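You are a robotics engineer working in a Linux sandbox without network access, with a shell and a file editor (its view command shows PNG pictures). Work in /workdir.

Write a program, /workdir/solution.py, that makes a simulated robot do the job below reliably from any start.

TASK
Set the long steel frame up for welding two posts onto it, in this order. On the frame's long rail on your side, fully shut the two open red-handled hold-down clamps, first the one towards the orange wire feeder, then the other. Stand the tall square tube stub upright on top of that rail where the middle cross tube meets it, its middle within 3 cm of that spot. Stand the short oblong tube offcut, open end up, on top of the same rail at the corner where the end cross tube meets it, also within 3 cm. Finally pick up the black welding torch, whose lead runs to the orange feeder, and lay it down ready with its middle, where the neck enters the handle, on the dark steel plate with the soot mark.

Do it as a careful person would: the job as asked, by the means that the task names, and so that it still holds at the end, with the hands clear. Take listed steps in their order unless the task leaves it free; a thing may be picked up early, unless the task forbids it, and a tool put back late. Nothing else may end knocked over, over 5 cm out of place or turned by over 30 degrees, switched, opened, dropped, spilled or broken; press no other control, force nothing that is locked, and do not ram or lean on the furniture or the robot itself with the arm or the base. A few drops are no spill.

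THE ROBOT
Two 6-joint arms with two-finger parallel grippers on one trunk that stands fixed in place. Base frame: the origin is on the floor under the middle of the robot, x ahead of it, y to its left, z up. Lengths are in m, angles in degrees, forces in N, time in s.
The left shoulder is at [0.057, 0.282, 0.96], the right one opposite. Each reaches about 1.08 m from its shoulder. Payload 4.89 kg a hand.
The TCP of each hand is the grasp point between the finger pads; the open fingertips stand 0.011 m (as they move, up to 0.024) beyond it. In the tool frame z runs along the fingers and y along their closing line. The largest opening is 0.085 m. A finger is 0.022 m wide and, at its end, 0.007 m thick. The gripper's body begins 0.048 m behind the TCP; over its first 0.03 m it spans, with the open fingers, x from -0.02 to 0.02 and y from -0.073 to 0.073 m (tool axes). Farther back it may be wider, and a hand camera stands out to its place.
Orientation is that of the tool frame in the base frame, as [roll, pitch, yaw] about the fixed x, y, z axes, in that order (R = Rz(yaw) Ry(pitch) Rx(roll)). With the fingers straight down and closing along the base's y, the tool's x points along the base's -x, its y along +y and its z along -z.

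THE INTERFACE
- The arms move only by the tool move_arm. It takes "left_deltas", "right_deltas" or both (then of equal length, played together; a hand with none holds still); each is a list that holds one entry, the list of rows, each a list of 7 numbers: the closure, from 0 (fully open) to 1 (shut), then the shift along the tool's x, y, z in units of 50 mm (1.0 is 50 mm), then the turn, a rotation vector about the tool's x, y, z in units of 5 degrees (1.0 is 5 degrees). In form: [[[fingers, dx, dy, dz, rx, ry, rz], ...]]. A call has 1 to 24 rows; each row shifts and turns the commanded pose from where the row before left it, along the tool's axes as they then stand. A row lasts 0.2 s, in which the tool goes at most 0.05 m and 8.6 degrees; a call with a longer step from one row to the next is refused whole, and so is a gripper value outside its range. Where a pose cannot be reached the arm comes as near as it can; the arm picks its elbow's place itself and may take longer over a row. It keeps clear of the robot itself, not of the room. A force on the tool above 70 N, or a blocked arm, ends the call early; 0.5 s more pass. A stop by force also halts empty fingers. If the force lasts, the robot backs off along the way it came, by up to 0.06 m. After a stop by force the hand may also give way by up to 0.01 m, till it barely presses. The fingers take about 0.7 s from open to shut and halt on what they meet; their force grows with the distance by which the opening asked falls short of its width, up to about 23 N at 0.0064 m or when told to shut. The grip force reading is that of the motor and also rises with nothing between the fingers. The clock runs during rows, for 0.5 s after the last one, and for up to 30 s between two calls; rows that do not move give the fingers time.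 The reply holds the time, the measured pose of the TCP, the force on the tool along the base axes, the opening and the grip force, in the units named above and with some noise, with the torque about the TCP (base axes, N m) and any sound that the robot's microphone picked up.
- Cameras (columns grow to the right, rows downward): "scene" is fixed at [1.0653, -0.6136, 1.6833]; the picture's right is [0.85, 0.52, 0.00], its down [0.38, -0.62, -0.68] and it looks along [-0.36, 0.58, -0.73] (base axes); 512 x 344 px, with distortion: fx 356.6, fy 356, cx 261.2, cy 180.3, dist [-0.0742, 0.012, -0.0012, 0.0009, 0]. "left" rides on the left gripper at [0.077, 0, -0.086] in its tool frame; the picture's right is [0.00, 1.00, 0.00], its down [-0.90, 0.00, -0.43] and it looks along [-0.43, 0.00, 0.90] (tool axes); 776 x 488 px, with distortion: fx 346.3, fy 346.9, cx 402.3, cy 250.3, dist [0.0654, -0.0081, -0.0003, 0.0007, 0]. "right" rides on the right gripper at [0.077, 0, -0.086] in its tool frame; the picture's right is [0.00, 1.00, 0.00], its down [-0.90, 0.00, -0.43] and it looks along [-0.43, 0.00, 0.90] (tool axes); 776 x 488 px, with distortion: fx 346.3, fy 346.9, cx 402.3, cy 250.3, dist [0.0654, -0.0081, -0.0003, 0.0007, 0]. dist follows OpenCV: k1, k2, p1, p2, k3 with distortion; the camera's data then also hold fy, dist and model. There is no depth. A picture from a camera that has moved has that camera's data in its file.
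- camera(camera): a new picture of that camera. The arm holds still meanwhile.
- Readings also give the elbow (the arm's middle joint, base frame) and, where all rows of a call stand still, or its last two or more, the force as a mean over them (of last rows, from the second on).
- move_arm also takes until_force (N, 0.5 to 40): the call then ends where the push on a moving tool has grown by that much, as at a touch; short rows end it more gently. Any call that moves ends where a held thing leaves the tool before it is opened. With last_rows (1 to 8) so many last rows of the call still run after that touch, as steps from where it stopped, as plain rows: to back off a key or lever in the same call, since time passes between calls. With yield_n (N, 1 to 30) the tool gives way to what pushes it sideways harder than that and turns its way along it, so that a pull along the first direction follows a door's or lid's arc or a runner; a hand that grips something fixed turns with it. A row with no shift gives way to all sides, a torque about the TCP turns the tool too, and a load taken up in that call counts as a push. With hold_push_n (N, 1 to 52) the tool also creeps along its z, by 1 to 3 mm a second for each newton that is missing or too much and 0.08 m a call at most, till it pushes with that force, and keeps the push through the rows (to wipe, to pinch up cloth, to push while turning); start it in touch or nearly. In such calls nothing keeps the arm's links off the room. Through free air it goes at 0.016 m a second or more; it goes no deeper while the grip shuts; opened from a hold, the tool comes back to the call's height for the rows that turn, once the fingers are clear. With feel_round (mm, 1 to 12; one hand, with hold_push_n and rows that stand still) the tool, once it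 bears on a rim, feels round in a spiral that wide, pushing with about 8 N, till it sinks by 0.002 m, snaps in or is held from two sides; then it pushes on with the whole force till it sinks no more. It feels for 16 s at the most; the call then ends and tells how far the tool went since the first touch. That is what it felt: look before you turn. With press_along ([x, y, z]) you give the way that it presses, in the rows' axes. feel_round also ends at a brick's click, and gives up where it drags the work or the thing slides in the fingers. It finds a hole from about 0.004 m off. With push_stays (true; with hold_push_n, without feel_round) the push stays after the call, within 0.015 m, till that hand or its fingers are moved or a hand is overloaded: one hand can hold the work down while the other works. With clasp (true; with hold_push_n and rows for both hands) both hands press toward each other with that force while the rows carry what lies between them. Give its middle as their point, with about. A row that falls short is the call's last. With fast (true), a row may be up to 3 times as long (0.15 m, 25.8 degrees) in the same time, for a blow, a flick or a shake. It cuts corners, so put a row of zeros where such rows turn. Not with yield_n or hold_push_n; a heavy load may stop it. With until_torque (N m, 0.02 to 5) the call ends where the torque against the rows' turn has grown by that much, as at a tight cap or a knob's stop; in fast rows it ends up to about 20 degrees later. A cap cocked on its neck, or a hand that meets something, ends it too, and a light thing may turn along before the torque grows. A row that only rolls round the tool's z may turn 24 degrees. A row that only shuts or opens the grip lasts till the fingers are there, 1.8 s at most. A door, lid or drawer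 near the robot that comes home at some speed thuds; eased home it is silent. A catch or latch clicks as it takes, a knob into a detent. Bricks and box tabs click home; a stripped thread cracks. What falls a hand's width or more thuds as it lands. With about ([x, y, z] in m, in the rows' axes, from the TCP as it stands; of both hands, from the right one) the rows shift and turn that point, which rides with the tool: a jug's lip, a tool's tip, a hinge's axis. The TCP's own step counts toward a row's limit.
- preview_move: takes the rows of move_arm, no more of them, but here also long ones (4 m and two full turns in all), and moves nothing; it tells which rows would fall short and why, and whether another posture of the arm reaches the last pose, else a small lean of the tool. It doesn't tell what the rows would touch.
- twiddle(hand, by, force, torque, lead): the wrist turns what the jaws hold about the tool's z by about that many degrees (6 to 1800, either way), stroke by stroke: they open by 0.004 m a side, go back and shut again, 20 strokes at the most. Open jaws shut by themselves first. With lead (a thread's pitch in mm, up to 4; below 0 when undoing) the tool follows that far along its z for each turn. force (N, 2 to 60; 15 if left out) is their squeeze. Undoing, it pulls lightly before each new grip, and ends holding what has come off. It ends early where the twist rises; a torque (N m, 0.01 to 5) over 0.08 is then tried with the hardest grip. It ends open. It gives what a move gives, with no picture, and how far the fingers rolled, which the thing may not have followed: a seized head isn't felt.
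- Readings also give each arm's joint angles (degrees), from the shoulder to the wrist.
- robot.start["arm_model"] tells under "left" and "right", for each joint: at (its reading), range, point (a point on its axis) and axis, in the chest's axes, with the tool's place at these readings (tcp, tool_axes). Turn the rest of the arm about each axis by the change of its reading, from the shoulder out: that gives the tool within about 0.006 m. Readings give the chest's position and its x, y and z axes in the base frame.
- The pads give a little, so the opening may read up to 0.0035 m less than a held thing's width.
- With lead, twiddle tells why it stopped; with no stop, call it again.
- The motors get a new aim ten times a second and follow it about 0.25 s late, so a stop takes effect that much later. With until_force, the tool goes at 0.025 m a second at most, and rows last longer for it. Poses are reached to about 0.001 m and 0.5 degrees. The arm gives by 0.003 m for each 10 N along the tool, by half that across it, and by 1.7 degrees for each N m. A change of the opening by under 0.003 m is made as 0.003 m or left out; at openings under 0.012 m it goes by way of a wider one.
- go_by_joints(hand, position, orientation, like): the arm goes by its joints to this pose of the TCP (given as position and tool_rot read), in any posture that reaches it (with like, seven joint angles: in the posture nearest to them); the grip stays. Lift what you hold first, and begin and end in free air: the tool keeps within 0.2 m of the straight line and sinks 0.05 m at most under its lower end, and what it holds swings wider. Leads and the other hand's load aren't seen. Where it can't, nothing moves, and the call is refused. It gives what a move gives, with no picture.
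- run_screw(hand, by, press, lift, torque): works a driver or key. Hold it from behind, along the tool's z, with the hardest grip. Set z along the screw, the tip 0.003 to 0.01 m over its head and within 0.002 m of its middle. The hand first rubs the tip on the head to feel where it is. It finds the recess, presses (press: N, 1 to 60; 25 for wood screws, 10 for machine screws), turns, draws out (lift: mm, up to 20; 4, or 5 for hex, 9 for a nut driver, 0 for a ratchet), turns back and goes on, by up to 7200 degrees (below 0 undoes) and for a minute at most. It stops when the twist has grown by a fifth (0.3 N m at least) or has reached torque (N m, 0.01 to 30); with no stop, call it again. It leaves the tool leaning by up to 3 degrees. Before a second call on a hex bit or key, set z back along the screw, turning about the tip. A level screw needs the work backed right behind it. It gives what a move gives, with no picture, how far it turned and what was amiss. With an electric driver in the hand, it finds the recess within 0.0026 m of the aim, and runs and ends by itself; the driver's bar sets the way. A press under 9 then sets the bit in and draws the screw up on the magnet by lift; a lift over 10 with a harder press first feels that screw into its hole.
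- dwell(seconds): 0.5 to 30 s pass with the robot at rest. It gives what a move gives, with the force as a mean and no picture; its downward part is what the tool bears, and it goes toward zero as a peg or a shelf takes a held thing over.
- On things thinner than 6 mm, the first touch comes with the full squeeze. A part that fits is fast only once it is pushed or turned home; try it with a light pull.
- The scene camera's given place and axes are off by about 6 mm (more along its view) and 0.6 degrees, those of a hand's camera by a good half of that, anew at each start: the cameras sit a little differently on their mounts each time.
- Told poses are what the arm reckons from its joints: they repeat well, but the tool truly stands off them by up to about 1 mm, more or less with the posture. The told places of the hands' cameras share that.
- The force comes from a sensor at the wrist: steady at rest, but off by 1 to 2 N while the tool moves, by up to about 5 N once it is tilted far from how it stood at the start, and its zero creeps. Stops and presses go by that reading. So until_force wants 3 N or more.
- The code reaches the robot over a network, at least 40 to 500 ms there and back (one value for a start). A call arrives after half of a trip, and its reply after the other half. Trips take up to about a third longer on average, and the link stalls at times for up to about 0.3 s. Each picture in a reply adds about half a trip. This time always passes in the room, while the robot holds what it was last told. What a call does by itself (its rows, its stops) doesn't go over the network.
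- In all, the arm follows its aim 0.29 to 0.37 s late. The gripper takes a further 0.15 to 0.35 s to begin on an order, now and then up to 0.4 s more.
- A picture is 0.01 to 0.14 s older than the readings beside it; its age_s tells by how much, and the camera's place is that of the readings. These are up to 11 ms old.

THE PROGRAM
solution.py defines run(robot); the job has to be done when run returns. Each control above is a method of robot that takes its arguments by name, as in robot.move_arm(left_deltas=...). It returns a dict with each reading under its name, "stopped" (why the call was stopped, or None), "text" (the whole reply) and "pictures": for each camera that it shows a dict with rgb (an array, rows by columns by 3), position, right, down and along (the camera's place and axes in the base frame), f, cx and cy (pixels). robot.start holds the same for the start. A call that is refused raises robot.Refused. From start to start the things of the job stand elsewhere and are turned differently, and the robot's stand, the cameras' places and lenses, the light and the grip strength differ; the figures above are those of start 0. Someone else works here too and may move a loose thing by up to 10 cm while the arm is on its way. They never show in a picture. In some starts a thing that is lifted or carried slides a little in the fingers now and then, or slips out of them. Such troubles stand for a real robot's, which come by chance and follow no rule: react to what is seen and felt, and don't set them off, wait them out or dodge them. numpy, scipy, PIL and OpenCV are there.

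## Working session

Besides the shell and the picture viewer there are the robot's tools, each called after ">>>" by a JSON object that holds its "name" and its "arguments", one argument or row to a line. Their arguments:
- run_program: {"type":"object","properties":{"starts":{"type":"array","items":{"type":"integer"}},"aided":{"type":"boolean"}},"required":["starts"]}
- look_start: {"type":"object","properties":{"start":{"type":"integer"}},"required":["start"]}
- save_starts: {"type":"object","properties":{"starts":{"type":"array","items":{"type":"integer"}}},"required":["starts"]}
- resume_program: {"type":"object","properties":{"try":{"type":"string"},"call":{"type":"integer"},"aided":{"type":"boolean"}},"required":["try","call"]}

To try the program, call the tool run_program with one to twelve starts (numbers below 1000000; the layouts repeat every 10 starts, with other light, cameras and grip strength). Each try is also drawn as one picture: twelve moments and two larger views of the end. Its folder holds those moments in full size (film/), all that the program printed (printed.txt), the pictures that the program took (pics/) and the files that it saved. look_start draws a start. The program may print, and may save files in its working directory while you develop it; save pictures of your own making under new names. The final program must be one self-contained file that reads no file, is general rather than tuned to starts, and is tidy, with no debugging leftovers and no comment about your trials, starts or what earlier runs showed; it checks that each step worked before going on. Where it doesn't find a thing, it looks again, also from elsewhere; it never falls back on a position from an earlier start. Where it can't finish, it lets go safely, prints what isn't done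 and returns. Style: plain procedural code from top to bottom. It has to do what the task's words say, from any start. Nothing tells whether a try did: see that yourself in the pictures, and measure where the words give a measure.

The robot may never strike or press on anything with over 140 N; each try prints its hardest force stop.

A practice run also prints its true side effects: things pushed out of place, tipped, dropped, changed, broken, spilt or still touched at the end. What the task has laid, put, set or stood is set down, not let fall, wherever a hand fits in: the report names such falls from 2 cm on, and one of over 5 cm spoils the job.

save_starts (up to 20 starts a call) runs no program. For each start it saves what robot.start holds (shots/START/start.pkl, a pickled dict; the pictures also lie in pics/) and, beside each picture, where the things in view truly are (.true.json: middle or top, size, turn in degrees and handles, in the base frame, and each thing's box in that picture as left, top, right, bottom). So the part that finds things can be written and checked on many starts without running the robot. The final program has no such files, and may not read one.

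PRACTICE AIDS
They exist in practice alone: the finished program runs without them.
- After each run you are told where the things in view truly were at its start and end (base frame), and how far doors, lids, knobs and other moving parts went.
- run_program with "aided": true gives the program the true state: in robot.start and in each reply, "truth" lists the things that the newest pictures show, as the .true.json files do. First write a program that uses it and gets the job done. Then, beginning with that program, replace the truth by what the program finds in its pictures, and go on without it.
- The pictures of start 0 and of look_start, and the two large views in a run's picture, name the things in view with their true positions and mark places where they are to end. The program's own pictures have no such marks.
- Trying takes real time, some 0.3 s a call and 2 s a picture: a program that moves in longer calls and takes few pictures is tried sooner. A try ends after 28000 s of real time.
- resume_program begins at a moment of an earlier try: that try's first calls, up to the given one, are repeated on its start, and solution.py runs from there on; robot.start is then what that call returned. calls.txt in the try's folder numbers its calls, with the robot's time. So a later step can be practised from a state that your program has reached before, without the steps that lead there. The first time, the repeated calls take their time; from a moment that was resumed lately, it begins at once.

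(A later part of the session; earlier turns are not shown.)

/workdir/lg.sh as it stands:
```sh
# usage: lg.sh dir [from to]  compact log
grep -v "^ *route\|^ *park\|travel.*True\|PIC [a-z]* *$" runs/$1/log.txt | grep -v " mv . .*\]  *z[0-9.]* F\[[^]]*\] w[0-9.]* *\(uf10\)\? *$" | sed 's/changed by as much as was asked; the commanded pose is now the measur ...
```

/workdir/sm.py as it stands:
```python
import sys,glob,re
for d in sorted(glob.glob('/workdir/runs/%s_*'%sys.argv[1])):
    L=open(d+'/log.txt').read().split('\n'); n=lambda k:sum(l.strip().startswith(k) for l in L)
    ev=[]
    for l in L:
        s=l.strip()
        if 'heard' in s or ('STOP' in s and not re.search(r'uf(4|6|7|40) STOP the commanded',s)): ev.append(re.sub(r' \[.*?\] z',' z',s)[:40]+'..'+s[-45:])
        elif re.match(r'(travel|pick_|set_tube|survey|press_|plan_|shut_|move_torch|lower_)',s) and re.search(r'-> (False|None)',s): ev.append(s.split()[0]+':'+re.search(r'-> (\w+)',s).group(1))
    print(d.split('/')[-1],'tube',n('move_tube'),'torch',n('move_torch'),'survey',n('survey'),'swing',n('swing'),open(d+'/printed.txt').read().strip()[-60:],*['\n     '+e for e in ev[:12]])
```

>>> {"name": "run_program", "arguments": {
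  "starts": [44,45,46,47,48,49,50,51,52,53],
  "aided": true
}}

```text
start 44: the program ran to its end; ended at 694 s after 258 calls; force stops 1, the hardest at 70 N; side effects: none; picture: runs/013_start44/film.png
truly, at the start (base frame, m): plain rail near clamp middle [0.857, 0.197, 0.984], turned to 62.0 degrees (shut 0.0, open 62.0); plain rail far clamp middle [0.861, -0.284, 0.984], turned to 62.0 degrees (shut 0.0, open 62.0); square tube stub middle [0.792, -0.466, 0.8], turned -62.0 degrees; part-welded steel frame middle [1.049, -0.256, 0.91], turned 180.0 degrees; tube offcut middle [0.758, -0.151, 0.777], turned -58.0 degrees; black welding torch middle [0.757, 0.364, 0.773], turned 44.0 degrees; wide test plate middle [0.784, 0.002, 0.762], turned 177.0 degrees; orange wire feeder volts dial middle [0.418, 0.742, 0.94], turned to -0.0 degrees (shut -50.0, open 55.0); orange wire feeder wire speed dial middle [0.418, 0.837, 0.94], turned to -0.0 degrees (shut -50.0, open 55.0); orange wire feeder trigger mode switch middle [0.418, 0.74, 0.872], turned to -35.0 degrees (shut -35.0, open 35.0); plain rail far clamp bar middle [0.89, -0.284, 0.996], turned to 90.0 degrees (shut 0.0, open 90.0); new gas nozzle middle [0.5, 0.665, 0.8], turned 180.0 degrees
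truly, at the end (base frame, m): plain rail near clamp middle [0.837, 0.197, 0.962], turned to -0.0 degrees (shut 0.0, open 62.0); plain rail far clamp middle [0.841, -0.284, 0.962], turned to -0.0 degrees (shut 0.0, open 62.0); square tube stub middle [0.944, -0.05, 0.98], turned -180.0 degrees; part-welded steel frame middle [1.049, -0.256, 0.91], turned 180.0 degrees; tube offcut middle [0.944, 0.467, 0.957], turned -90.0 degrees; black welding torch middle [0.812, 0.022, 0.771], turned 47.0 degrees; wide test plate middle [0.784, 0.002, 0.762], turned 177.0 degrees; orange wire feeder volts dial middle [0.418, 0.742, 0.94], turned to -0.0 degrees (shut -50.0, open 55.0); orange wire feeder trigger mode switch middle [0.418, 0.74, 0.872], turned to -35.0 degrees (shut -35.0, open 35.0)
truly, parts that move: plain rail near clamp turns from 0 (shut) to 62 (open) degrees: 62 at the start, -0 to 62 on the way, -0 at the end; plain rail far clamp turns from 0 (shut) to 62 (open) degrees: 62 at the start, -0 to 62 on the way, -0 at the end; orange wire feeder volts dial turns from -50 (shut) to 55 (open) degrees: -0 at the start, -0 to -0 on the way, -0 at the end; orange wire feeder wire speed dial turns from -50 (shut) to 55 (open) degrees: -0 at the start, -0 to -0 on the way, -0 at the end; orange wire feeder trigger mode switch turns from -35 (shut) to 35 (open) degrees: -35 at the start, -35 to -35 on the way, -35 at the end; plain rail far clamp bar turns from 0 (shut) to 90 (open) degrees: 90 at the start, 0 to 90 on the way, 0 at the end; plain rail near clamp bar turns from 0 (shut) to 90 (open) degrees: 90 at the start, 0 to 90 on the way, 0 at the end; cross tube clamp bar turns from 0 (shut) to 90 (open) degrees: 0 at the start, 0 to 0 on the way, 0 at the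 end
All steps are done.

start 45: the program ran to its end; ended at 378 s after 151 calls; force stops 1, the hardest at 70 N; side effects: none; picture: runs/013_start45/film.png
truly, at the start (base frame, m): plain rail near clamp middle [0.907, 0.197, 0.984], turned to 62.0 degrees (shut 0.0, open 62.0); plain rail far clamp middle [0.911, -0.284, 0.984], turned to 62.0 degrees (shut 0.0, open 62.0); square tube stub middle [0.832, -0.284, 0.8], turned -71.0 degrees; part-welded steel frame middle [1.099, -0.256, 0.91], turned 180.0 degrees; tube offcut middle [0.759, -0.165, 0.777], turned -131.0 degrees; black welding torch middle [0.807, 0.364, 0.773], turned 44.0 degrees; wide test plate middle [0.815, 0.031, 0.762], turned -177.0 degrees
truly, at the end (base frame, m): plain rail near clamp middle [0.887, 0.197, 0.962], turned to -0.0 degrees (shut 0.0, open 62.0); plain rail far clamp middle [0.891, -0.284, 0.962], turned to -0.0 degrees (shut 0.0, open 62.0); square tube stub middle [0.995, -0.047, 0.98], turned -90.0 degrees; part-welded steel frame middle [1.099, -0.256, 0.91], turned 180.0 degrees; tube offcut middle [0.993, 0.47, 0.957], turned -90.0 degrees; black welding torch middle [0.846, 0.052, 0.772], turned 46.0 degrees; wide test plate middle [0.815, 0.031, 0.762], turned -177.0 degrees; orange wire feeder volts dial middle [0.468, 0.742, 0.94], turned to -0.0 degrees (shut -50.0, open 55.0); orange wire feeder trigger mode switch middle [0.468, 0.74, 0.872], turned to -35.0 degrees (shut -35.0, open 35.0)
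truly, parts that move: plain rail near clamp turns from 0 (shut) to 62 (open) degrees: 62 at the start, -0 to 62 on the way, -0 at the end; plain rail far clamp turns from 0 (shut) to 62 (open) degrees: 62 at the start, -0 to 62 on the way, -0 at the end; plain rail near clamp bar turns from 0 (shut) to 90 (open) degrees: 90 at the start, 0 to 90 on the way, 0 at the end; plain rail far clamp bar turns from 0 (shut) to 90 (open) degrees: 90 at the start, 0 to 90 on the way, 0 at the end; orange wire feeder volts dial turns from -50 (shut) to 55 (open) degrees: -0 at the start, -0 to -0 on the way, -0 at the end; orange wire feeder trigger mode switch turns from -35 (shut) to 35 (open) degrees: -35 at the start, -35 to -35 on the way, -35 at the end; end tube clamp turns from 0 (shut) to 62 (open) degrees: -0 at the start, -0 to -0 on the way, -0 at the end; end tube clamp bar turns from 0 (shut) to 90 (open) degrees: 0 at the start, 0 to 0 on the way, 0 at the end
All steps are done.

start 46: the program ran to its end; ended at 382 s after 151 calls; force stops 2, the hardest at 70 N; side effects: none; picture: runs/013_start46/film.png
truly, at the start (base frame, m): plain rail near clamp middle [0.807, 0.197, 0.984], turned to 62.0 degrees (shut 0.0, open 62.0); plain rail far clamp middle [0.811, -0.284, 0.984], turned to 62.0 degrees (shut 0.0, open 62.0); square tube stub middle [0.616, -0.447, 0.8], turned 148.0 degrees; part-welded steel frame middle [0.999, -0.255, 0.91], turned -180.0 degrees; tube offcut middle [0.737, -0.152, 0.777], turned -99.0 degrees; black welding torch middle [0.707, 0.364, 0.773], turned 44.0 degrees; wide test plate middle [0.745, -0.032, 0.762], turned -115.0 degrees; plain rail near clamp bar middle [0.837, 0.197, 0.996],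 turned to 90.0 degrees (shut 0.0, open 90.0); plain rail far clamp bar middle [0.841, -0.284, 0.996], turned to 90.0 degrees (shut 0.0, open 90.0); used gas nozzle middle [0.739, 0.179, 0.774], turned 44.0 degrees
truly, at the end (base frame, m): plain rail near clamp middle [0.787, 0.197, 0.962], turned to -0.0 degrees (shut 0.0, open 62.0); plain rail far clamp middle [0.791, -0.284, 0.962], turned to -0.0 degrees (shut 0.0, open 62.0); square tube stub middle [0.894, -0.047, 0.98], turned 180.0 degrees; part-welded steel frame middle [0.999, -0.256, 0.91], turned -180.0 degrees; tube offcut middle [0.894, 0.47, 0.957], turned -90.0 degrees; black welding torch middle [0.776, -0.011, 0.772], turned 46.0 degrees; wide test plate middle [0.745, -0.032, 0.762], turned -115.0 degrees; orange wire feeder volts dial middle [0.367, 0.742, 0.94], turned to -0.0 degrees (shut -50.0, open 55.0)
truly, parts that move: plain rail near clamp turns from 0 (shut) to 62 (open) degrees: 62 at the start, -0 to 62 on the way, -0 at the end; plain rail far clamp turns from 0 (shut) to 62 (open) degrees: 62 at the start, -0 to 62 on the way, -0 at the end; plain rail near clamp bar turns from 0 (shut) to 90 (open) degrees: 90 at the start, 0 to 90 on the way, 0 at the end; plain rail far clamp bar turns from 0 (shut) to 90 (open) degrees: 90 at the start, 0 to 90 on the way, 0 at the end; cross tube clamp bar turns from 0 (shut) to 90 (open) degrees: 0 at the start, 0 to 0 on the way, 0 at the end; cross tube clamp turns from 0 (shut) to 62 (open) degrees: -0 at the start, -0 to -0 on the way, -0 at the end; end tube clamp turns from 0 (shut) to 62 (open) degrees: -0 at the start, -0 to -0 on the way, -0 at the end; end tube clamp bar turns from 0 (shut) to 90 (open) degrees: 0 at the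 start, 0 to 0 on the way, 0 at the end
All steps are done.

start 47: the program ran to its end; ended at 389 s after 156 calls; force stops 1, the hardest at 70 N; side effects: none; picture: runs/013_start47/film.png
truly, at the start (base frame, m): plain rail near clamp middle [0.807, 0.197, 0.984], turned to 62.0 degrees (shut 0.0, open 62.0); plain rail far clamp middle [0.811, -0.284, 0.984], turned to 62.0 degrees (shut 0.0, open 62.0); square tube stub middle [0.697, -0.483, 0.8], turned -98.0 degrees; part-welded steel frame middle [0.999, -0.255, 0.91], turned -180.0 degrees; tube offcut middle [0.655, -0.188, 0.777], turned -154.0 degrees; black welding torch middle [0.707, 0.364, 0.773], turned 44.0 degrees; wide test plate middle [0.758, -0.156, 0.762], turned -99.0 degrees; plain rail far clamp bar middle [0.841, -0.284, 0.996], turned to 90.0 degrees (shut 0.0, open 90.0); plain rail near clamp bar middle [0.837, 0.197, 0.996], turned to 90.0 degrees (shut 0.0, open 90.0)
truly, at the end (base frame, m): plain rail near clamp middle [0.787, 0.197, 0.962], turned to -0.0 degrees (shut 0.0, open 62.0); plain rail far clamp middle [0.791, -0.284, 0.962], turned to -0.0 degrees (shut 0.0, open 62.0); square tube stub middle [0.895, -0.047, 0.98], turned -91.0 degrees; part-welded steel frame middle [0.999, -0.256, 0.91], turned -180.0 degrees; tube offcut middle [0.888, 0.47, 0.957], turned -90.0 degrees; black welding torch middle [0.792, -0.142, 0.772], turned 38.0 degrees; wide test plate middle [0.758, -0.156, 0.762], turned -99.0 degrees; orange wire feeder volts dial middle [0.367, 0.742, 0.94], turned to -0.0 degrees (shut -50.0, open 55.0)
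truly, parts that move: plain rail near clamp turns from 0 (shut) to 62 (open) degrees: 62 at the start, -0 to 62 on the way, -0 at the end; plain rail far clamp turns from 0 (shut) to 62 (open) degrees: 62 at the start, -0 to 62 on the way, -0 at the end; plain rail far clamp bar turns from 0 (shut) to 90 (open) degrees: 90 at the start, 0 to 90 on the way, 0 at the end; plain rail near clamp bar turns from 0 (shut) to 90 (open) degrees: 90 at the start, 0 to 90 on the way, 0 at the end; cross tube clamp bar turns from 0 (shut) to 90 (open) degrees: 0 at the start, 0 to 0 on the way, 0 at the end; cross tube clamp turns from 0 (shut) to 62 (open) degrees: -0 at the start, -0 to -0 on the way, -0 at the end; end tube clamp turns from 0 (shut) to 62 (open) degrees: -0 at the start, -0 to -0 on the way, -0 at the end; end tube clamp bar turns from 0 (shut) to 90 (open) degrees: 0 at the start, 0 to 0 on the way, 0 at the end
All steps are done.

start 48: the program ran to its end; ended at 412 s after 149 calls; force stops 2, the hardest at 70 N; side effects: none; picture: runs/013_start48/film.png
truly, at the start (base frame, m): plain rail near clamp middle [0.907, 0.197, 0.984], turned to 62.0 degrees (shut 0.0, open 62.0); plain rail far clamp middle [0.911, -0.284, 0.984], turned to 62.0 degrees (shut 0.0, open 62.0); square tube stub middle [0.823, -0.361, 0.8], turned 97.0 degrees; part-welded steel frame middle [1.099, -0.256, 0.91], turned 180.0 degrees; tube offcut middle [0.834, -0.148, 0.777], turned 117.0 degrees; black welding torch middle [0.807, 0.364, 0.773], turned 44.0 degrees; wide test plate middle [0.825, 0.077, 0.762], turned 0.0 degrees
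truly, at the end (base frame, m): plain rail near clamp middle [0.887, 0.197, 0.962], turned to -0.0 degrees (shut 0.0, open 62.0); plain rail far clamp middle [0.891, -0.284, 0.962], turned to -0.0 degrees (shut 0.0, open 62.0); square tube stub middle [0.993, -0.048, 0.98], turned 89.0 degrees; part-welded steel frame middle [1.099, -0.256, 0.91], turned 180.0 degrees; tube offcut middle [0.997, 0.469, 0.957], turned -180.0 degrees; black welding torch middle [0.856, 0.098, 0.772], turned 47.0 degrees; wide test plate middle [0.825, 0.077, 0.762], turned 0.0 degrees; orange wire feeder volts dial middle [0.468, 0.742, 0.94], turned to -0.0 degrees (shut -50.0, open 55.0); orange wire feeder trigger mode switch middle [0.468, 0.74, 0.872], turned to -35.0 degrees (shut -35.0, open 35.0)
truly, parts that move: plain rail near clamp turns from 0 (shut) to 62 (open) degrees: 62 at the start, -0 to 62 on the way, -0 at the end; plain rail far clamp turns from 0 (shut) to 62 (open) degrees: 62 at the start, -0 to 62 on the way, -0 at the end; plain rail near clamp bar turns from 0 (shut) to 90 (open) degrees: 90 at the start, 0 to 90 on the way, 0 at the end; plain rail far clamp bar turns from 0 (shut) to 90 (open) degrees: 90 at the start, 0 to 90 on the way, 0 at the end; orange wire feeder volts dial turns from -50 (shut) to 55 (open) degrees: -0 at the start, -0 to -0 on the way, -0 at the end; orange wire feeder trigger mode switch turns from -35 (shut) to 35 (open) degrees: -35 at the start, -35 to -35 on the way, -35 at the end; end tube clamp turns from 0 (shut) to 62 (open) degrees: -0 at the start, -0 to -0 on the way, -0 at the end; end tube clamp bar turns from 0 (shut) to 90 (open) degrees: 0 at the start, 0 to 0 on the way, 0 at the end
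All steps are done.

start 49: the program ran to its end; ended at 430 s after 151 calls; force stops 1, the hardest at 70 N; side effects: none; picture: runs/013_start49/film.png
truly, at the start (base frame, m): plain rail near clamp middle [0.857, 0.197, 0.984], turned to 62.0 degrees (shut 0.0, open 62.0); plain rail far clamp middle [0.861, -0.284, 0.984], turned to 62.0 degrees (shut 0.0, open 62.0); square tube stub middle [0.786, -0.339, 0.8], turned -63.0 degrees; part-welded steel frame middle [1.049, -0.256, 0.91], turned 180.0 degrees; tube offcut middle [0.81, -0.13, 0.777], turned 131.0 degrees; black welding torch middle [0.757, 0.364, 0.773], turned 44.0 degrees; wide test plate middle [0.689, -0.002, 0.762], turned -85.0 degrees; orange wire feeder volts dial middle [0.418, 0.742, 0.94], turned to -0.0 degrees (shut -50.0, open 55.0); orange wire feeder wire speed dial middle [0.418, 0.837, 0.94], turned to -0.0 degrees (shut -50.0, open 55.0); orange wire feeder trigger mode switch middle [0.418, 0.74, 0.872], turned to -35.0 degrees (shut -35.0, open 35.0); orange wire feeder inch key middle [0.412, 0.803, 0.875], slid to -0.0 (shut 0.0, open 0.004); orange wire feeder gas test key middle [0.412, 0.851, 0.875], slid to -0.0 (shut 0.0, open 0.004); plain rail far clamp bar middle [0.89, -0.284, 0.996], turned to 90.0 degrees (shut 0.0, open 90.0); new gas nozzle middle [0.5, 0.665, 0.8], turned 180.0 degrees
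truly, at the end (base frame, m): plain rail near clamp middle [0.837, 0.197, 0.962], turned to -0.0 degrees (shut 0.0, open 62.0); plain rail far clamp middle [0.841, -0.284, 0.962], turned to -0.0 degrees (shut 0.0, open 62.0); square tube stub middle [0.947, -0.045, 0.98], turned -91.0 degrees; part-welded steel frame middle [1.049, -0.256, 0.91], turned 180.0 degrees; tube offcut middle [0.943, 0.471, 0.957], turned 180.0 degrees; black welding torch middle [0.719, 0.022, 0.772], turned 45.0 degrees; wide test plate middle [0.689, -0.002, 0.762], turned -85.0 degrees; orange wire feeder volts dial middle [0.418, 0.742, 0.94], turned to -0.0 degrees (shut -50.0, open 55.0); orange wire feeder trigger mode switch middle [0.418, 0.74, 0.872], turned to -35.0 degrees (shut -35.0, open 35.0)
truly, parts that move: plain rail near clamp turns from 0 (shut) to 62 (open) degrees: 62 at the start, -0 to 62 on the way, -0 at the end; plain rail far clamp turns from 0 (shut) to 62 (open) degrees: 62 at the start, -0 to 62 on the way, -0 at the end; orange wire feeder volts dial turns from -50 (shut) to 55 (open) degrees: -0 at the start, -0 to -0 on the way, -0 at the end; orange wire feeder wire speed dial turns from -50 (shut) to 55 (open) degrees: -0 at the start, -0 to -0 on the way, -0 at the end; orange wire feeder trigger mode switch turns from -35 (shut) to 35 (open) degrees: -35 at the start, -35 to -35 on the way, -35 at the end; orange wire feeder inch key slides from 0 (shut) to 4 (open) mm: -0 at the start, -0 to -0 on the way, -0 at the end; orange wire feeder gas test key slides from 0 (shut) to 4 (open) mm: -0 at the start, -0 to -0 on the way, -0 at the end; plain rail far clamp bar turns from 0 (shut) to 90 (open) degrees: 90 at the start, 0 to 90 on the way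, 0 at the end
All steps are done.

start 50: the program ran to its end; ended at 940 s after 358 calls; force stops 2, the hardest at 70 N; side effects: none; picture: runs/013_start50/film.png
truly, at the start (base frame, m): plain rail near clamp middle [0.807, 0.197, 0.984], turned to 62.0 degrees (shut 0.0, open 62.0); plain rail far clamp middle [0.811, -0.284, 0.984], turned to 62.0 degrees (shut 0.0, open 62.0); square tube stub middle [0.653, -0.445, 0.8], turned 85.0 degrees; part-welded steel frame middle [0.999, -0.256, 0.91], turned 180.0 degrees; tube offcut middle [0.656, -0.139, 0.777], turned -135.0 degrees; black welding torch middle [0.707, 0.364, 0.773], turned 44.0 degrees; wide test plate middle [0.716, 0.01, 0.762], turned -115.0 degrees; orange wire feeder volts dial middle [0.368, 0.742, 0.94], turned to -0.0 degrees (shut -50.0, open 55.0); orange wire feeder wire speed dial middle [0.368, 0.837, 0.94], turned to -0.0 degrees (shut -50.0, open 55.0); orange wire feeder trigger mode switch middle [0.368, 0.74, 0.872], turned to -35.0 degrees (shut -35.0, open 35.0); orange wire feeder inch key middle [0.362, 0.803, 0.875], slid to -0.0 (shut 0.0, open 0.004); orange wire feeder gas test key middle [0.362, 0.851, 0.875], slid to -0.0 (shut 0.0, open 0.004); new gas nozzle middle [0.45, 0.665, 0.8], turned 180.0 degrees; plain rail far clamp bar middle [0.84, -0.284, 0.996], turned to 90.0 degrees (shut 0.0, open 90.0); nozzle peg middle [0.45, 0.665, 0.78], turned 180.0 degrees
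truly, at the end (base frame, m): plain rail near clamp middle [0.787, 0.197, 0.962], turned to -0.0 degrees (shut 0.0, open 62.0); plain rail far clamp middle [0.791, -0.284, 0.962], turned to -0.0 degrees (shut 0.0, open 62.0); square tube stub middle [0.894, -0.047, 0.98], turned -90.0 degrees; part-welded steel frame middle [0.999, -0.256, 0.91], turned 180.0 degrees; tube offcut middle [0.894, 0.47, 0.957], turned -90.0 degrees; black welding torch middle [0.749, 0.032, 0.772], turned 45.0 degrees; wide test plate middle [0.716, 0.01, 0.762], turned -115.0 degrees; orange wire feeder volts dial middle [0.368, 0.742, 0.94], turned to -0.0 degrees (shut -50.0, open 55.0)
truly, parts that move: plain rail near clamp turns from 0 (shut) to 62 (open) degrees: 62 at the start, -0 to 62 on the way, -0 at the end; plain rail far clamp turns from 0 (shut) to 62 (open) degrees: 62 at the start, -0 to 62 on the way, -0 at the end; orange wire feeder volts dial turns from -50 (shut) to 55 (open) degrees: -0 at the start, -0 to -0 on the way, -0 at the end; orange wire feeder wire speed dial turns from -50 (shut) to 55 (open) degrees: -0 at the start, -0 to -0 on the way, -0 at the end; orange wire feeder trigger mode switch turns from -35 (shut) to 35 (open) degrees: -35 at the start, -35 to -35 on the way, -35 at the end; orange wire feeder inch key slides from 0 (shut) to 4 (open) mm: -0 at the start, -0 to -0 on the way, -0 at the end; orange wire feeder gas test key slides from 0 (shut) to 4 (open) mm: -0 at the start, -0 to -0 on the way, -0 at the end; plain rail far clamp bar turns from 0 (shut) to 90 (open) degrees: 90 at the start, 0 to 90 on the way, 0 at the end
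All steps are done.

start 51: the program ran to its end; ended at 380 s after 149 calls; force stops 2, the hardest at 70 N; side effects: none; picture: runs/013_start51/film.png
truly, at the start (base frame, m): plain rail near clamp middle [0.807, 0.197, 0.984], turned to 62.0 degrees (shut 0.0, open 62.0); plain rail far clamp middle [0.811, -0.284, 0.984], turned to 62.0 degrees (shut 0.0, open 62.0); square tube stub middle [0.617, -0.602, 0.8], turned 18.0 degrees; part-welded steel frame middle [0.999, -0.256, 0.91], turned 180.0 degrees; tube offcut middle [0.742, -0.128, 0.777], turned 165.0 degrees; black welding torch middle [0.707, 0.364, 0.773], turned 44.0 degrees; wide test plate middle [0.74, 0.019, 0.762], turned -60.0 degrees; plain rail near clamp bar middle [0.837, 0.197, 0.996], turned to 90.0 degrees (shut 0.0, open 90.0); plain rail far clamp bar middle [0.84, -0.284, 0.996], turned to 90.0 degrees (shut 0.0, open 90.0); used gas nozzle middle [0.74, 0.179, 0.774], turned 44.0 degrees
truly, at the end (base frame, m): plain rail near clamp middle [0.787, 0.197, 0.962], turned to -0.0 degrees (shut 0.0, open 62.0); plain rail far clamp middle [0.791, -0.284, 0.962], turned to -0.0 degrees (shut 0.0, open 62.0); square tube stub middle [0.895, -0.049, 0.98], turned 90.0 degrees; part-welded steel frame middle [0.999, -0.256, 0.91], turned 180.0 degrees; tube offcut middle [0.898, 0.469, 0.957], turned 179.0 degrees; black welding torch middle [0.773, 0.043, 0.772], turned 46.0 degrees; wide test plate middle [0.74, 0.019, 0.762], turned -60.0 degrees; orange wire feeder volts dial middle [0.368, 0.742, 0.94], turned to -0.0 degrees (shut -50.0, open 55.0)
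truly, parts that move: plain rail near clamp turns from 0 (shut) to 62 (open) degrees: 62 at the start, -0 to 62 on the way, -0 at the end; plain rail far clamp turns from 0 (shut) to 62 (open) degrees: 62 at the start, -0 to 62 on the way, -0 at the end; plain rail near clamp bar turns from 0 (shut) to 90 (open) degrees: 90 at the start, 0 to 90 on the way, 0 at the end; plain rail far clamp bar turns from 0 (shut) to 90 (open) degrees: 90 at the start, 0 to 90 on the way, 0 at the end; cross tube clamp bar turns from 0 (shut) to 90 (open) degrees: 0 at the start, 0 to 0 on the way, 0 at the end; cross tube clamp turns from 0 (shut) to 62 (open) degrees: -0 at the start, -0 to -0 on the way, -0 at the end; end tube clamp turns from 0 (shut) to 62 (open) degrees: -0 at the start, -0 to -0 on the way, -0 at the end; end tube clamp bar turns from 0 (shut) to 90 (open) degrees: 0 at the start, 0 to 0 on the way, 0 at the end
All steps are done.

start 52: the program ran to its end; ended at 396 s after 152 calls; force stops 1, the hardest at 70 N; side effects: none; picture: runs/013_start52/film.png
truly, at the start (base frame, m): plain rail near clamp middle [0.907, 0.147, 0.984], turned to 62.0 degrees (shut 0.0, open 62.0); plain rail far clamp middle [0.911, -0.334, 0.984], turned to 62.0 degrees (shut 0.0, open 62.0); square tube stub middle [0.838, -0.648, 0.8], turned -131.0 degrees; part-welded steel frame middle [1.099, -0.306, 0.91], turned 180.0 degrees; tube offcut middle [0.822, -0.241, 0.777], turned 71.0 degrees; black welding torch middle [0.807, 0.314, 0.773], turned 44.0 degrees; wide test plate middle [0.776, -0.017, 0.762], turned 161.0 degrees; orange wire feeder volts dial middle [0.468, 0.692, 0.94], turned to -0.0 degrees (shut -50.0, open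 55.0); orange wire feeder wire speed dial middle [0.468, 0.787, 0.94], turned to -0.0 degrees (shut -50.0, open 55.0); orange wire feeder trigger mode switch middle [0.468, 0.69, 0.872], turned to -35.0 degrees (shut -35.0, open 35.0); orange wire feeder door middle [0.232, 0.848, 0.919], turned to 0.0 degrees (shut 0.0, open 100.0); new gas nozzle middle [0.55, 0.615, 0.8], turned 180.0 degrees; nozzle peg middle [0.55, 0.615, 0.78], turned 180.0 degrees
truly, at the end (base frame, m): plain rail near clamp middle [0.887, 0.147, 0.962], turned to -0.0 degrees (shut 0.0, open 62.0); plain rail far clamp middle [0.891, -0.334, 0.962], turned to -0.0 degrees (shut 0.0, open 62.0); square tube stub middle [0.996, -0.097, 0.98], turned -89.0 degrees; part-welded steel frame middle [1.099, -0.306, 0.91], turned 180.0 degrees; tube offcut middle [0.993, 0.418, 0.957], turned 90.0 degrees; black welding torch middle [0.808, 0.002, 0.772], turned 45.0 degrees; wide test plate middle [0.776, -0.017, 0.762], turned 161.0 degrees; orange wire feeder volts dial middle [0.468, 0.692, 0.94], turned to -0.0 degrees (shut -50.0, open 55.0); orange wire feeder wire speed dial middle [0.468, 0.787, 0.94], turned to -0.0 degrees (shut -50.0, open 55.0); orange wire feeder trigger mode switch middle [0.468, 0.69, 0.872], turned to -35.0 degrees (shut -35.0, open 35.0)
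truly, parts that move: plain rail near clamp turns from 0 (shut) to 62 (open) degrees: 62 at the start, -0 to 62 on the way, -0 at the end; plain rail far clamp turns from 0 (shut) to 62 (open) degrees: 62 at the start, -0 to 62 on the way, -0 at the end; orange wire feeder volts dial turns from -50 (shut) to 55 (open) degrees: -0 at the start, -0 to -0 on the way, -0 at the end; orange wire feeder wire speed dial turns from -50 (shut) to 55 (open) degrees: -0 at the start, -0 to -0 on the way, -0 at the end; orange wire feeder trigger mode switch turns from -35 (shut) to 35 (open) degrees: -35 at the start, -35 to -35 on the way, -35 at the end; orange wire feeder door turns from 0 (shut) to 100 (open) degrees: 0 at the start, 0 to 0 on the way, 0 at the end; plain rail near clamp bar turns from 0 (shut) to 90 (open) degrees: 90 at the start, 0 to 90 on the way, 0 at the end; black welding torch trigger slides from 0 (shut) to 4 (open) mm: -0 at the start, -0 to -0 on the way, -0 at the end
All steps are done.

start 53: the program ran to its end; ended at 392 s after 152 calls; force stops 1, the hardest at 70 N; side effects: none; picture: runs/013_start53/film.png
truly, at the start (base frame, m): plain rail near clamp middle [0.857, 0.197, 0.984], turned to 62.0 degrees (shut 0.0, open 62.0); plain rail far clamp middle [0.861, -0.284, 0.984], turned to 62.0 degrees (shut 0.0, open 62.0); square tube stub middle [0.753, -0.175, 0.8], turned 19.0 degrees; part-welded steel frame middle [1.049, -0.256, 0.91], turned 180.0 degrees; tube offcut middle [0.727, -0.239, 0.777], turned 87.0 degrees; black welding torch middle [0.757, 0.364, 0.773], turned 44.0 degrees; wide test plate middle [0.75, -0.038, 0.762], turned -66.0 degrees; plain rail near clamp bar middle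 [0.887, 0.197, 0.996], turned to 90.0 degrees (shut 0.0, open 90.0); black welding torch trigger middle [0.738, 0.436, 0.775], slid to -0.0 (shut 0.0, open 0.004); plain rail far clamp bar middle [0.89, -0.284, 0.996], turned to 90.0 degrees (shut 0.0, open 90.0)
truly, at the end (base frame, m): plain rail near clamp middle [0.837, 0.197, 0.962], turned to -0.0 degrees (shut 0.0, open 62.0); plain rail far clamp middle [0.841, -0.284, 0.962], turned to -0.0 degrees (shut 0.0, open 62.0); square tube stub middle [0.945, -0.047, 0.98], turned 90.0 degrees; part-welded steel frame middle [1.049, -0.256, 0.91], turned 180.0 degrees; tube offcut middle [0.947, 0.47, 0.957], turned 90.0 degrees; black welding torch middle [0.784, -0.014, 0.772], turned 46.0 degrees; wide test plate middle [0.75, -0.038, 0.762], turned -66.0 degrees; orange wire feeder volts dial middle [0.418, 0.742, 0.94], turned to -0.0 degrees (shut -50.0, open 55.0); orange wire feeder trigger mode switch middle [0.418, 0.74, 0.872], turned to -35.0 degrees (shut -35.0, open 35.0)
truly, parts that move: plain rail near clamp turns from 0 (shut) to 62 (open) degrees: 62 at the start, -0 to 62 on the way, -0 at the end; plain rail far clamp turns from 0 (shut) to 62 (open) degrees: 62 at the start, -0 to 62 on the way, -0 at the end; plain rail near clamp bar turns from 0 (shut) to 90 (open) degrees: 90 at the start, 0 to 90 on the way, 0 at the end; black welding torch trigger slides from 0 (shut) to 4 (open) mm: -0 at the start, -0 to -0 on the way, -0 at the end; plain rail far clamp bar turns from 0 (shut) to 90 (open) degrees: 90 at the start, 0 to 90 on the way, 0 at the end; cross tube clamp bar turns from 0 (shut) to 90 (open) degrees: 0 at the start, 0 to 0 on the way, 0 at the end; end tube clamp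 turns from 0 (shut) to 62 (open) degrees: -0 at the start, -0 to -0 on the way, -0 at the end; orange wire feeder volts dial turns from -50 (shut) to 55 (open) degrees: -0 at the start, -0 to -0 on the way, -0 at the end
All steps are done.
```

```bash
cd /workdir && python sm.py 013 | cut -c1-150
```

```text
013_start44 tube 5 torch 2 survey 7 swing 2 All steps are done. 
     #46 mv r t99 z0.9930 F[-1.3, 0.4, 3.1] w..); the commanded pose is now the measured one 
     set_tube_down:False 
     travel:False 
     #80 mv r t190 z0.8772 F[-1.2, 0.8, -0.9]..l; the commanded pose is now the measured one 
     set_tube_down:False 
     #127 mv l t331 z0.8491 F[-1.4, 0.3, -0.5..l; the commanded pose is now the measured one 
     set_tube_down:False 
     set_tube_down:False 
     set_tube_down:False 
     travel:False 
     #155 mv l t418 z0.8785 F[-1.1, 0.6, -0.5..l; the commanded pose is now the measured one 
     set_tube_down:False
013_start45 tube 2 torch 1 survey 3 swing 2 All steps are done. 
     #23 mv l t52 z0.9925 F[-1.2, 1.7, 0.5] w..); the commanded pose is now the measured one
013_start46 tube 2 torch 1 survey 3 swing 2 All steps are done. 
     #23 mv l t52 z0.9929 F[0.1, 0.6, 2.7] w0..); the commanded pose is now the measured one 
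     #45 mv r t94 z0.9923 F[-0.2, -0.5, 3.9] ..); the commanded pose is now the measured one
013_start47 tube 2 torch 1 survey 3 swing 2 All steps are done. 
     #45 mv r t94 z0.9924 F[-1.1, -0.7, 2.6] ..); the commanded pose is now the measured one
013_start48 tube 2 torch 1 survey 3 swing 2 All steps are done. 
     #23 mv l t57 z0.9922 F[-1.8, 0.5, 4.5] w..); the commanded pose is now the measured one 
     #45 mv r t104 z0.9937 F[-0.7, 0.3, 2.6] ..); the commanded pose is now the measured one
013_start49 tube 2 torch 1 survey 3 swing 2 All steps are done. 
     #24 mv l t65 z0.9924 F[-4.3, 0.0, 8.5] w..); the commanded pose is now the measured one
013_start50 tube 10 torch 1 survey 7 swing 2 All steps are done. 
     #23 mv l t56 z0.9923 F[-2.4, -0.3, 3.4] ..); the commanded pose is now the measured one 
     #45 mv r t100 z0.9930 F[-0.7, 0.9, 2.9] ..); the commanded pose is now the measured one 
     #77 mv r t186 z0.8753 F[1.1, 1.0, 0.0] w..l; the commanded pose is now the measured one 
     set_tube_down:False 
     set_tube_down:False 
     set_tube_down:False 
     travel:False 
     travel:False 
     travel:False 
     travel:False 
     set_tube_down:False 
     travel:False
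013_start51 tube 2 torch 1 survey 3 swing 2 All steps are done. 
     #23 mv l t52 z0.9932 F[-2.1, 0.1, 4.9] w..); the commanded pose is now the measured one 
     #45 mv r t95 z0.9927 F[-0.6, -1.0, 2.7] ..); the commanded pose is now the measured one
013_start52 tube 2 torch 1 survey 3 swing 2 All steps are done. 
     #46 mv r t101 z0.9929 F[-0.3, 0.9, 2.0] ..); the commanded pose is now the measured one
013_start53 tube 2 torch 1 survey 3 swing 2 All steps are done. 
     #23 mv l t52 z0.9928 F[0.3, -0.5, 2.6] w..); the commanded pose is now the measured one
```

```bash
cd /workdir && W=150 sh lg.sh 013_start44 | sed -n '/stand_tube/,$p' | grep -v "search ->" | head -70; echo; echo =====; W=150 sh lg.sh 013_start50 | sed -n '/stand_tube/,$p' | grep -v "search ->" | head -90
```

```text
 stand_tube stub -> True 63s
  plan_tube stub -> (right [.794 -.471 .798 28 0] [-.009 0 -.016 0 -36] .070) 5s
  move_tube -> None 7s
   pick_tube stub right [.794 -.471 .798 28 0] [-.009 0 -.016 0 -36] .070 -> [.791 -.465 .798 36 0] 4s
    #72 PIC right stub[.792, -.466, .8]/-62.0/0 in hand [-.008 .006 -.105 28 36]
    #74 PIC right stub[.792, -.466, .8]/-62.0/0 in hand [-.008 .002 -.060 29 36]
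    #76 PIC right stub[.792, -.466, .8]/-62.0/0 in hand [-.008 .002 -.015 29 36]
   seen_in_hand right [-.009 0 -.016 0 -36] -> [-.009 0 -.016 0 -36] 2s
    #79 PIC right stub[.792, -.467, .86]/-62.0/0 in hand [-.009 .001 -.015 29 36]
   set_tube_down stub right [-.009 0 -.016 0 -36] -> False
    travel right [.945 -.050 1.030 .109 36] (stub) -> False
     #80 mv r t190 [.758 -.315 .877] z.8772 F[-1.2, .8, -.9] w.0000  STOP ): the held thing left the tool;  
    seen_in_hand right [-.009 0 -.016 0 -36] -> [-.009 0 -.016 0 -36]
   set_tube_down stub right [-.009 0 -.016 0 -36] (([.791 -.465 .798 36 0] 0)) -> False
  survey (stub) -> True 36s{torch:[.719 .314 .760 -87 0] plate:[.782 -.001 .758 -3 0 .075 .045 .002] stub:[.744 -.307 .772 102 -90] offcut:[.758 -.156
  plan_tube stub -> (right [.744 -.307 .772 102 -90] [.000 0 -.020 0 -62] .070)
  move_tube -> None 14s
   pick_tube stub right [.744 -.307 .772 102 -90] [.000 0 -.020 0 -62] .070 -> [.743 -.304 .772 102 -90] 2s
    #100 PIC right stub[.743, -.302, .775]/-165.0/90 in hand [.005 .001 -.105 102 -28] offcut[.758, -.151, .777]/-58.0/0 in hand [.132 -.044 -.036 102
    #102 PIC right stub[.743, -.302, .775]/-165.0/90 in hand [.004 0 -.059 102 -28] offcut[.758, -.151, .777]/-58.0/0 in hand [.131 -.045 .010 102 -28
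    #104 PIC right stub[.743, -.302, .775]/-165.0/90 in hand [-.000 0 -.016 102 -28] offcut[.758, -.151, .777]/-58.0/0 in hand [.126 -.046 .054 102 -2
   seen_in_hand right [.000 0 -.020 0 -62] -> [.000 0 -.020 0 -62]
    #107 PIC right stub[.739, -.284, .84]/-11.0/90 in hand [-.001 0 -.016 102 -28] offcut[.758, -.151, .777]/-58.0/0 in hand [.140 -.046 -.013 102 -28
   set_tube_down stub right [.000 0 -.020 0 -62] -> True 10s
    seen_in_hand right [.000 0 -.020 0 -62] -> [.000 0 -.020 0 -62] 3s
     #111 PIC right stub[.945, -.05, 1.009]/-18.0/1 in hand [-.005 .001 -.020 .154 62]
    #112 mv r t294 [.929 -.050 .994] z.9936 F[-.6, 1.3, 1.4] w.0300 uf4 STOP  
    seen_in_hand right [.000 0 -.020 0 -62] -> [.000 0 -.020 0 -62]
     #113 PIC right stub[.944, -.05, .98]/-18.0/0 in hand [-.005 0 -.020 .288 62]
   #116 PIC right stub[.944, -.05, .98]/-18.0/0 in hand [-.005 -.001 -.099 .188 62]
 stand_tube offcut -> True 102s
  plan_tube offcut -> (left [.758 -.156 .774 392 0 .030 .015 .018] [.000 0 -.018 0 -36 .030 .015 .018] .070) 4s
  move_tube -> None 3s
   pick_tube offcut left [.758 -.156 .774 392 0 .030 .015 .018] [.000 0 -.018 0 -36 .030 .015 .018] .070 -> [.761 -.151 .774 390 0 .030 .015 .018] 3s
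    #121 PIC left offcut[.758, -.151, .777]/-58.0/0 in hand [.005 .004 -.108 31 36]
    #123 PIC left offcut[.758, -.151, .777]/-58.0/0 in hand [.001 .001 -.060 32 36]
    #125 PIC left offcut[.758, -.151, .777]/-58.0/0 in hand [.001 .001 -.015 32 36]
    #127 mv l t331 [.750 -.157 .849] z.8491 F[-1.4, .3, -.5] w.0000  STOP ): the held thing left the tool;  
   seen_in_hand left [.000 0 -.018 0 -36 .030 .015 .018] -> [.000 0 -.018 0 -36 .030 .015 .018]
   set_tube_down offcut left [.000 0 -.018 0 -36 .030 .015 .018] -> False
   set_tube_down offcut left [.000 0 -.018 0 -36 .030 .015 .018] (([.761 -.151 .774 390 0 .030 .015 .018] 0)) -> False
  survey (offcut) -> True 35s{torch:[.719 .313 .760 -87 0] plate:[.782 -.001 .758 -3 0 .075 .045 .002] stub:[.946 -.052 .976 364 0] offcut:[.764 -.154
  plan_tube offcut -> (left [.764 -.154 .774 385 0 .030 .015 .018] [.000 0 -.018 0 -36 .030 .015 .018] .070) 3s
  move_tube -> None 8s
   pick_tube offcut left [.764 -.154 .774 385 0 .030 .015 .018] [.000 0 -.018 0 -36 .030 .015 .018] .070 -> [.765 -.148 .774 387 0 .030 .015 .018] 2s
    #147 PIC left offcut[.764, -.15, .777]/-65.0/0 in hand [.002 .004 -.105 24 36]
    #149 PIC left offcut[.764, -.15, .777]/-65.0/0 in hand [-.001 -.001 -.059 25 36]
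    #151 PIC left offcut[.764, -.15, .777]/-65.0/0 in hand [.001 -.001 -.015 25 36]
   seen_in_hand left [.000 0 -.018 0 -36 .030 .015 .018] -> [.000 0 -.018 0 -36 .030 .015 .018]
    #154 PIC left offcut[.764, -.149, .837]/-65.0/0 in hand [.001 0 -.015 25 36]
   set_tube_down offcut left [.000 0 -.018 0 -36 .030 .015 .018] -> False 3s
    travel left [.935 .467 1.003 360 36] (offcut) -> False 3s
     #155 mv l t418 [.756 -.050 .878] z.8785 F[-1.1, .6, -.5] w.0000  STOP ): the held thing left the tool;  
    seen_in_hand left [.000 0 -.018 0 -36 .030 .015 .018] -> [.000 0 -.018 0 -36 .030 .015 .018]
   set_tube_down offcut left [.000 0 -.018 0 -36 .030 .015 .018] (([.765 -.148 .774 387 0 .030 .015 .018] 0)) -> False
  survey (offcut) -> True 36s{torch:[.719 .313 .760 -87 0] plate:[.783 -.001 .758 -3 0 .075 .045 .002] stub:[.946 -.052 .976 364 0] offcut:[.765 -.081
  plan_tube offcut -> (left [.765 -.081 .774 382 0 .030 .015 .018] [.000 0 -.018 0 -36 .030 .015 .018] .070) 3s
  move_tube -> None 9s
   pick_tube offcut left [.765 -.081 .774 382 0 .030 .015 .018] [.000 0 -.018 0 -36 .030 .015 .018] .070 -> [.769 -.077 .774 381 0 .030 .015 .018] 2s
    #175 PIC left offcut[.765, -.077, .777]/-68.0/0 in hand [.005 .002 -.105 22 36]
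    #177 PIC left offcut[.765, -.077, .777]/-68.0/0 in hand [-.001 .001 -.058 22 36]
    #179 PIC left offcut[.765, -.077, .777]/-68.0/0 in hand [.000 0 -.015 22 36]
   seen_in_hand left [.000 0 -.018 0 -36 .030 .015 .018] -> [.000 0 -.018 0 -36 .030 .015 .018]
    #182 PIC left offcut[.766, -.077, .837]/-68.0/0 in hand [.001 0 -.015 22 36]
   set_tube_down offcut left [.000 0 -.018 0 -36 .030 .015 .018] -> True 5s
    seen_in_hand left [.000 0 -.018 0 -36 .030 .015 .018] -> [.000 0 -.018 0 -36 .030 .015 .018]
     #186 PIC left offcut[.947, .466, .991]/-9.0/0 in hand [.001 0 -.015 -.159 36]
    #187 mv l t521 [.935 .467 .969] z.9690 F[-1.6, .8, .6] w.0300 uf4 STOP  
    seen_in_hand left [.000 0 -.018 0 -36 .030 .015 .018] -> [.000 0 -.018 0 -36 .030 .015 .018]
     #188 PIC left offcut[.944, .467, .958]/-9.0/0 in hand [.001 0 -.014 -.159 36]

=====
 stand_tube stub -> True 259s
  plan_tube stub -> (right [.653 -.446 .798 -4 0] [-.009 0 -.016 0 -36] .070) 4s
  move_tube -> None 3s
   pick_tube stub right [.653 -.446 .798 -4 0] [-.009 0 -.016 0 -36] .070 -> [.653 -.445 .798 -5 0] 3s
    #71 PIC right stub[.653, -.445, .8]/85.0/0 in hand [-.008 .001 -.105 -4 36]
    #73 PIC right stub[.653, -.445, .8]/85.0/0 in hand [-.010 0 -.059 -4 36]
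    #75 PIC right stub[.653, -.445, .8]/85.0/0 in hand [-.009 .001 -.013 -5 36]
    #77 mv r t186 [.653 -.446 .875] z.8753 F[1.1, 1.0, .0] w.0000  STOP ): the held thing left the tool;  
   seen_in_hand right [-.009 0 -.016 0 -36] -> [-.009 0 -.016 0 -36]
   set_tube_down stub right [-.009 0 -.016 0 -36] -> False
   set_tube_down stub right [-.009 0 -.016 0 -36] (([.653 -.445 .798 -5 0] 0)) -> False
  survey (stub) -> True 33s{torch:[.671 .316 .759 -87 0] plate:[.717 .010 .760 65 0 .075 .045 .002] offcut:[.657 -.139 .776 45 0 .015 .030 .018] stub:
  plan_tube stub -> (left [.630 -.440 .773 343 90] [.000 0 -.022 0 38] .070)
  move_tube -> None 16s
   pick_tube stub left [.630 -.440 .773 343 90] [.000 0 -.022 0 38] .070 -> [.634 -.444 .773 340 90] 3s
    #97 PIC left stub[.63, -.439, .775]/73.0/90 in hand [.002 -.001 -.110 -16 52]
    #99 PIC left stub[.63, -.439, .775]/73.0/90 in hand [-.001 .001 -.063 -16 52]
    #101 PIC left stub[.63, -.439, .775]/73.0/90 in hand [-.002 0 -.018 -16 52]
   seen_in_hand left [.000 0 -.022 0 38] -> [.000 0 -.022 0 38]
    #104 PIC left stub[.63, -.439, .835]/74.0/90 in hand [-.002 0 -.017 -16 52]
   set_tube_down stub left [.000 0 -.022 0 38] -> False 7s
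    travel left [.882 -.048 1.031 180 -38] (stub) -> False
    seen_in_hand left [.000 0 -.022 0 38] -> [.000 0 -.022 0 38]
     #105 PIC left stub[.63, -.439, .835]/74.0/90 in hand [-.002 0 -.017 -16 52]
    travel left [.882 -.048 1.031 180 -38] (stub) -> False
    seen_in_hand left [.000 0 -.022 0 38] -> [.000 0 -.022 0 38]
     #106 PIC left stub[.63, -.439, .835]/74.0/90 in hand [-.002 0 -.017 -16 52]
    travel left [.882 -.048 1.031 180 -38] (stub) -> False
    seen_in_hand left [.000 0 -.022 0 38] -> [.000 0 -.022 0 38]
     #107 PIC left stub[.63, -.439, .835]/74.0/90 in hand [-.002 0 -.017 -16 52]
    travel left [.882 -.048 1.031 180 -38] (stub) -> False
    seen_in_hand left [.000 0 -.022 0 38] -> [.000 0 -.022 0 38]
     #108 PIC left stub[.63, -.439, .835]/74.0/90 in hand [-.002 0 -.017 -16 52]
   set_tube_down stub left [.000 0 -.022 0 38] (([.634 -.444 .773 340 90] 0)) -> True 3s
    seen_in_hand left [.000 0 -.022 0 38] -> [.000 0 -.022 0 38]
     #110 PIC left stub[.629, -.443, .809]/7.0/90 in hand [-.002 0 -.018 -20 52]
    #111 mv l t283 [.618 -.438 .787] z.7873 F[-.5, -.6, .0] w.0299 uf4 STOP  
    seen_in_hand left [.000 0 -.022 0 38] -> [.000 0 -.022 0 38]
     #112 PIC left stub[.63, -.442, .775]/7.0/90 in hand [-.002 0 -.018 -20 52]
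   #115 PIC left stub[.63, -.442, .775]/7.0/90 in hand [-.002 0 -.098 -20 52]
  plan_tube stub -> (left [.634 -.444 .773 340 90] [.000 0 -.022 0 38] .070)
  move_tube -> None 11s
   pick_tube stub left [.634 -.444 .773 340 90] [.000 0 -.022 0 38] .070 -> [.635 -.444 .773 342 90] 3s
    #118 PIC left stub[.63, -.442, .775]/7.0/90 in hand [-.001 .001 -.107 -20 52]
    #120 PIC left stub[.63, -.442, .775]/7.0/90 in hand [-.002 .001 -.063 -20 52]
    #122 PIC left stub[.63, -.442, .775]/7.0/90 in hand [.000 0 -.019 -19 52]
   seen_in_hand left [.000 0 -.022 0 38] -> [.000 0 -.022 0 38]
    #125 PIC left stub[.631, -.442, .835]/71.0/90 in hand [.000 .001 -.020 -19 52]
   set_tube_down stub left [.000 0 -.022 0 38] -> False 7s
    travel left [.882 -.048 1.031 180 -38] (stub) -> False
    seen_in_hand left [.000 0 -.022 0 38] -> [.000 0 -.022 0 38]
     #126 PIC left stub[.631, -.442, .835]/71.0/90 in hand [.000 .001 -.020 -19 52]
    travel left [.882 -.048 1.031 180 -38] (stub) -> False
    seen_in_hand left [.000 0 -.022 0 38] -> [.000 0 -.022 0 38]
     #127 PIC left stub[.631, -.442, .835]/71.0/90 in hand [.000 .001 -.020 -19 52]
    travel left [.882 -.048 1.031 180 -38] (stub) -> False
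    seen_in_hand left [.000 0 -.022 0 38] -> [.000 0 -.022 0 38]
     #128 PIC left stub[.631, -.442, .835]/71.0/90 in hand [.000 .001 -.020 -19 52]
    travel left [.882 -.048 1.031 180 -38] (stub) -> False
    seen_in_hand left [.000 0 -.022 0 38] -> [.000 0 -.022 0 38]
     #129 PIC left stub[.631, -.442, .835]/71.0/90 in hand [.000 .001 -.020 -19 52]
   set_tube_down stub left [.000 0 -.022 0 38] (([.635 -.444 .773 342 90] 0)) -> False
   lower_anywhere stub left [.000 0 -.022 0 38] [.635 -.444 .773 342 90] -> None
    #131 mv l t322 [.618 -.439 .787] z.7868 F[-.6, -.8, .6] w.0299 uf5 STOP  
  survey (stub) -> True 34s{torch:[.671 .316 .760 -87 0] plate:[.717 .010 .760 65 0 .075 .045 .002] offcut:[.657 -.139 .776 45 0 .015 .030 .018] stub:
  plan_tube stub -> (left [.633 -.444 .773 342 90] [.000 0 -.022 0 38] .070)
  move_tube -> None 16s
   pick_tube stub left [.633 -.444 .773 342 90] [.000 0 -.022 0 38] .070 -> [.635 -.445 .773 341 90] 3s
    #152 PIC left stub[.633, -.443, .775]/72.0/90 in hand [-.001 0 -.110 -18 52]
    #154 PIC left stub[.633, -.443, .775]/72.0/90 in hand [-.001 0 -.063 -18 52]
    #156 PIC left stub[.633, -.443, .775]/72.0/90 in hand [-.001 0 -.018 -18 52]
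   seen_in_hand left [.000 0 -.022 0 38] -> [.000 0 -.022 0 38]
    #159 PIC left stub[.633, -.443, .834]/72.0/90 in hand [-.001 0 -.018 -18 52]
   set_tube_down stub left [.000 0 -.022 0 38] -> False 7s
    travel left [.882 -.048 1.031 180 -38] (stub) -> False
    seen_in_hand left [.000 0 -.022 0 38] -> [.000 0 -.022 0 38]
     #160 PIC left stub[.633, -.443, .834]/72.0/90 in hand [-.001 0 -.018 -18 52]
    travel left [.882 -.048 1.031 180 -38] (stub) -> False
    seen_in_hand left [.000 0 -.022 0 38] -> [.000 0 -.022 0 38]
     #161 PIC left stub[.633, -.443, .834]/72.0/90 in hand [-.001 0 -.018 -18 52]
    travel left [.882 -.048 1.031 180 -38] (stub) -> False
    seen_in_hand left [.000 0 -.022 0 38] -> [.000 0 -.022 0 38]
     #162 PIC left stub[.633, -.443, .834]/72.0/90 in hand [-.001 0 -.018 -18 52]
    travel left [.882 -.048 1.031 180 -38] (stub) -> False
    seen_in_hand left [.000 0 -.022 0 38] -> [.000 0 -.022 0 38]
     #163 PIC left stub[.633, -.443, .834]/72.0/90 in hand [-.001 0 -.018 -18 52]
   set_tube_down stub left [.000 0 -.022 0 38] (([.635 -.445 .773 341 90] 0)) -> True 3s
    seen_in_hand left [.000 0 -.022 0 38] -> [.000 0 -.022 0 38]
     #165 PIC left stub[.632, -.443, .81]/7.0/90 in hand [-.001 .001 -.019 -19 52]
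    #166 mv l t424 [.619 -.440 .787] z.7872 F[-.9, -1.1, .8] w.0299 uf4 STOP  
```

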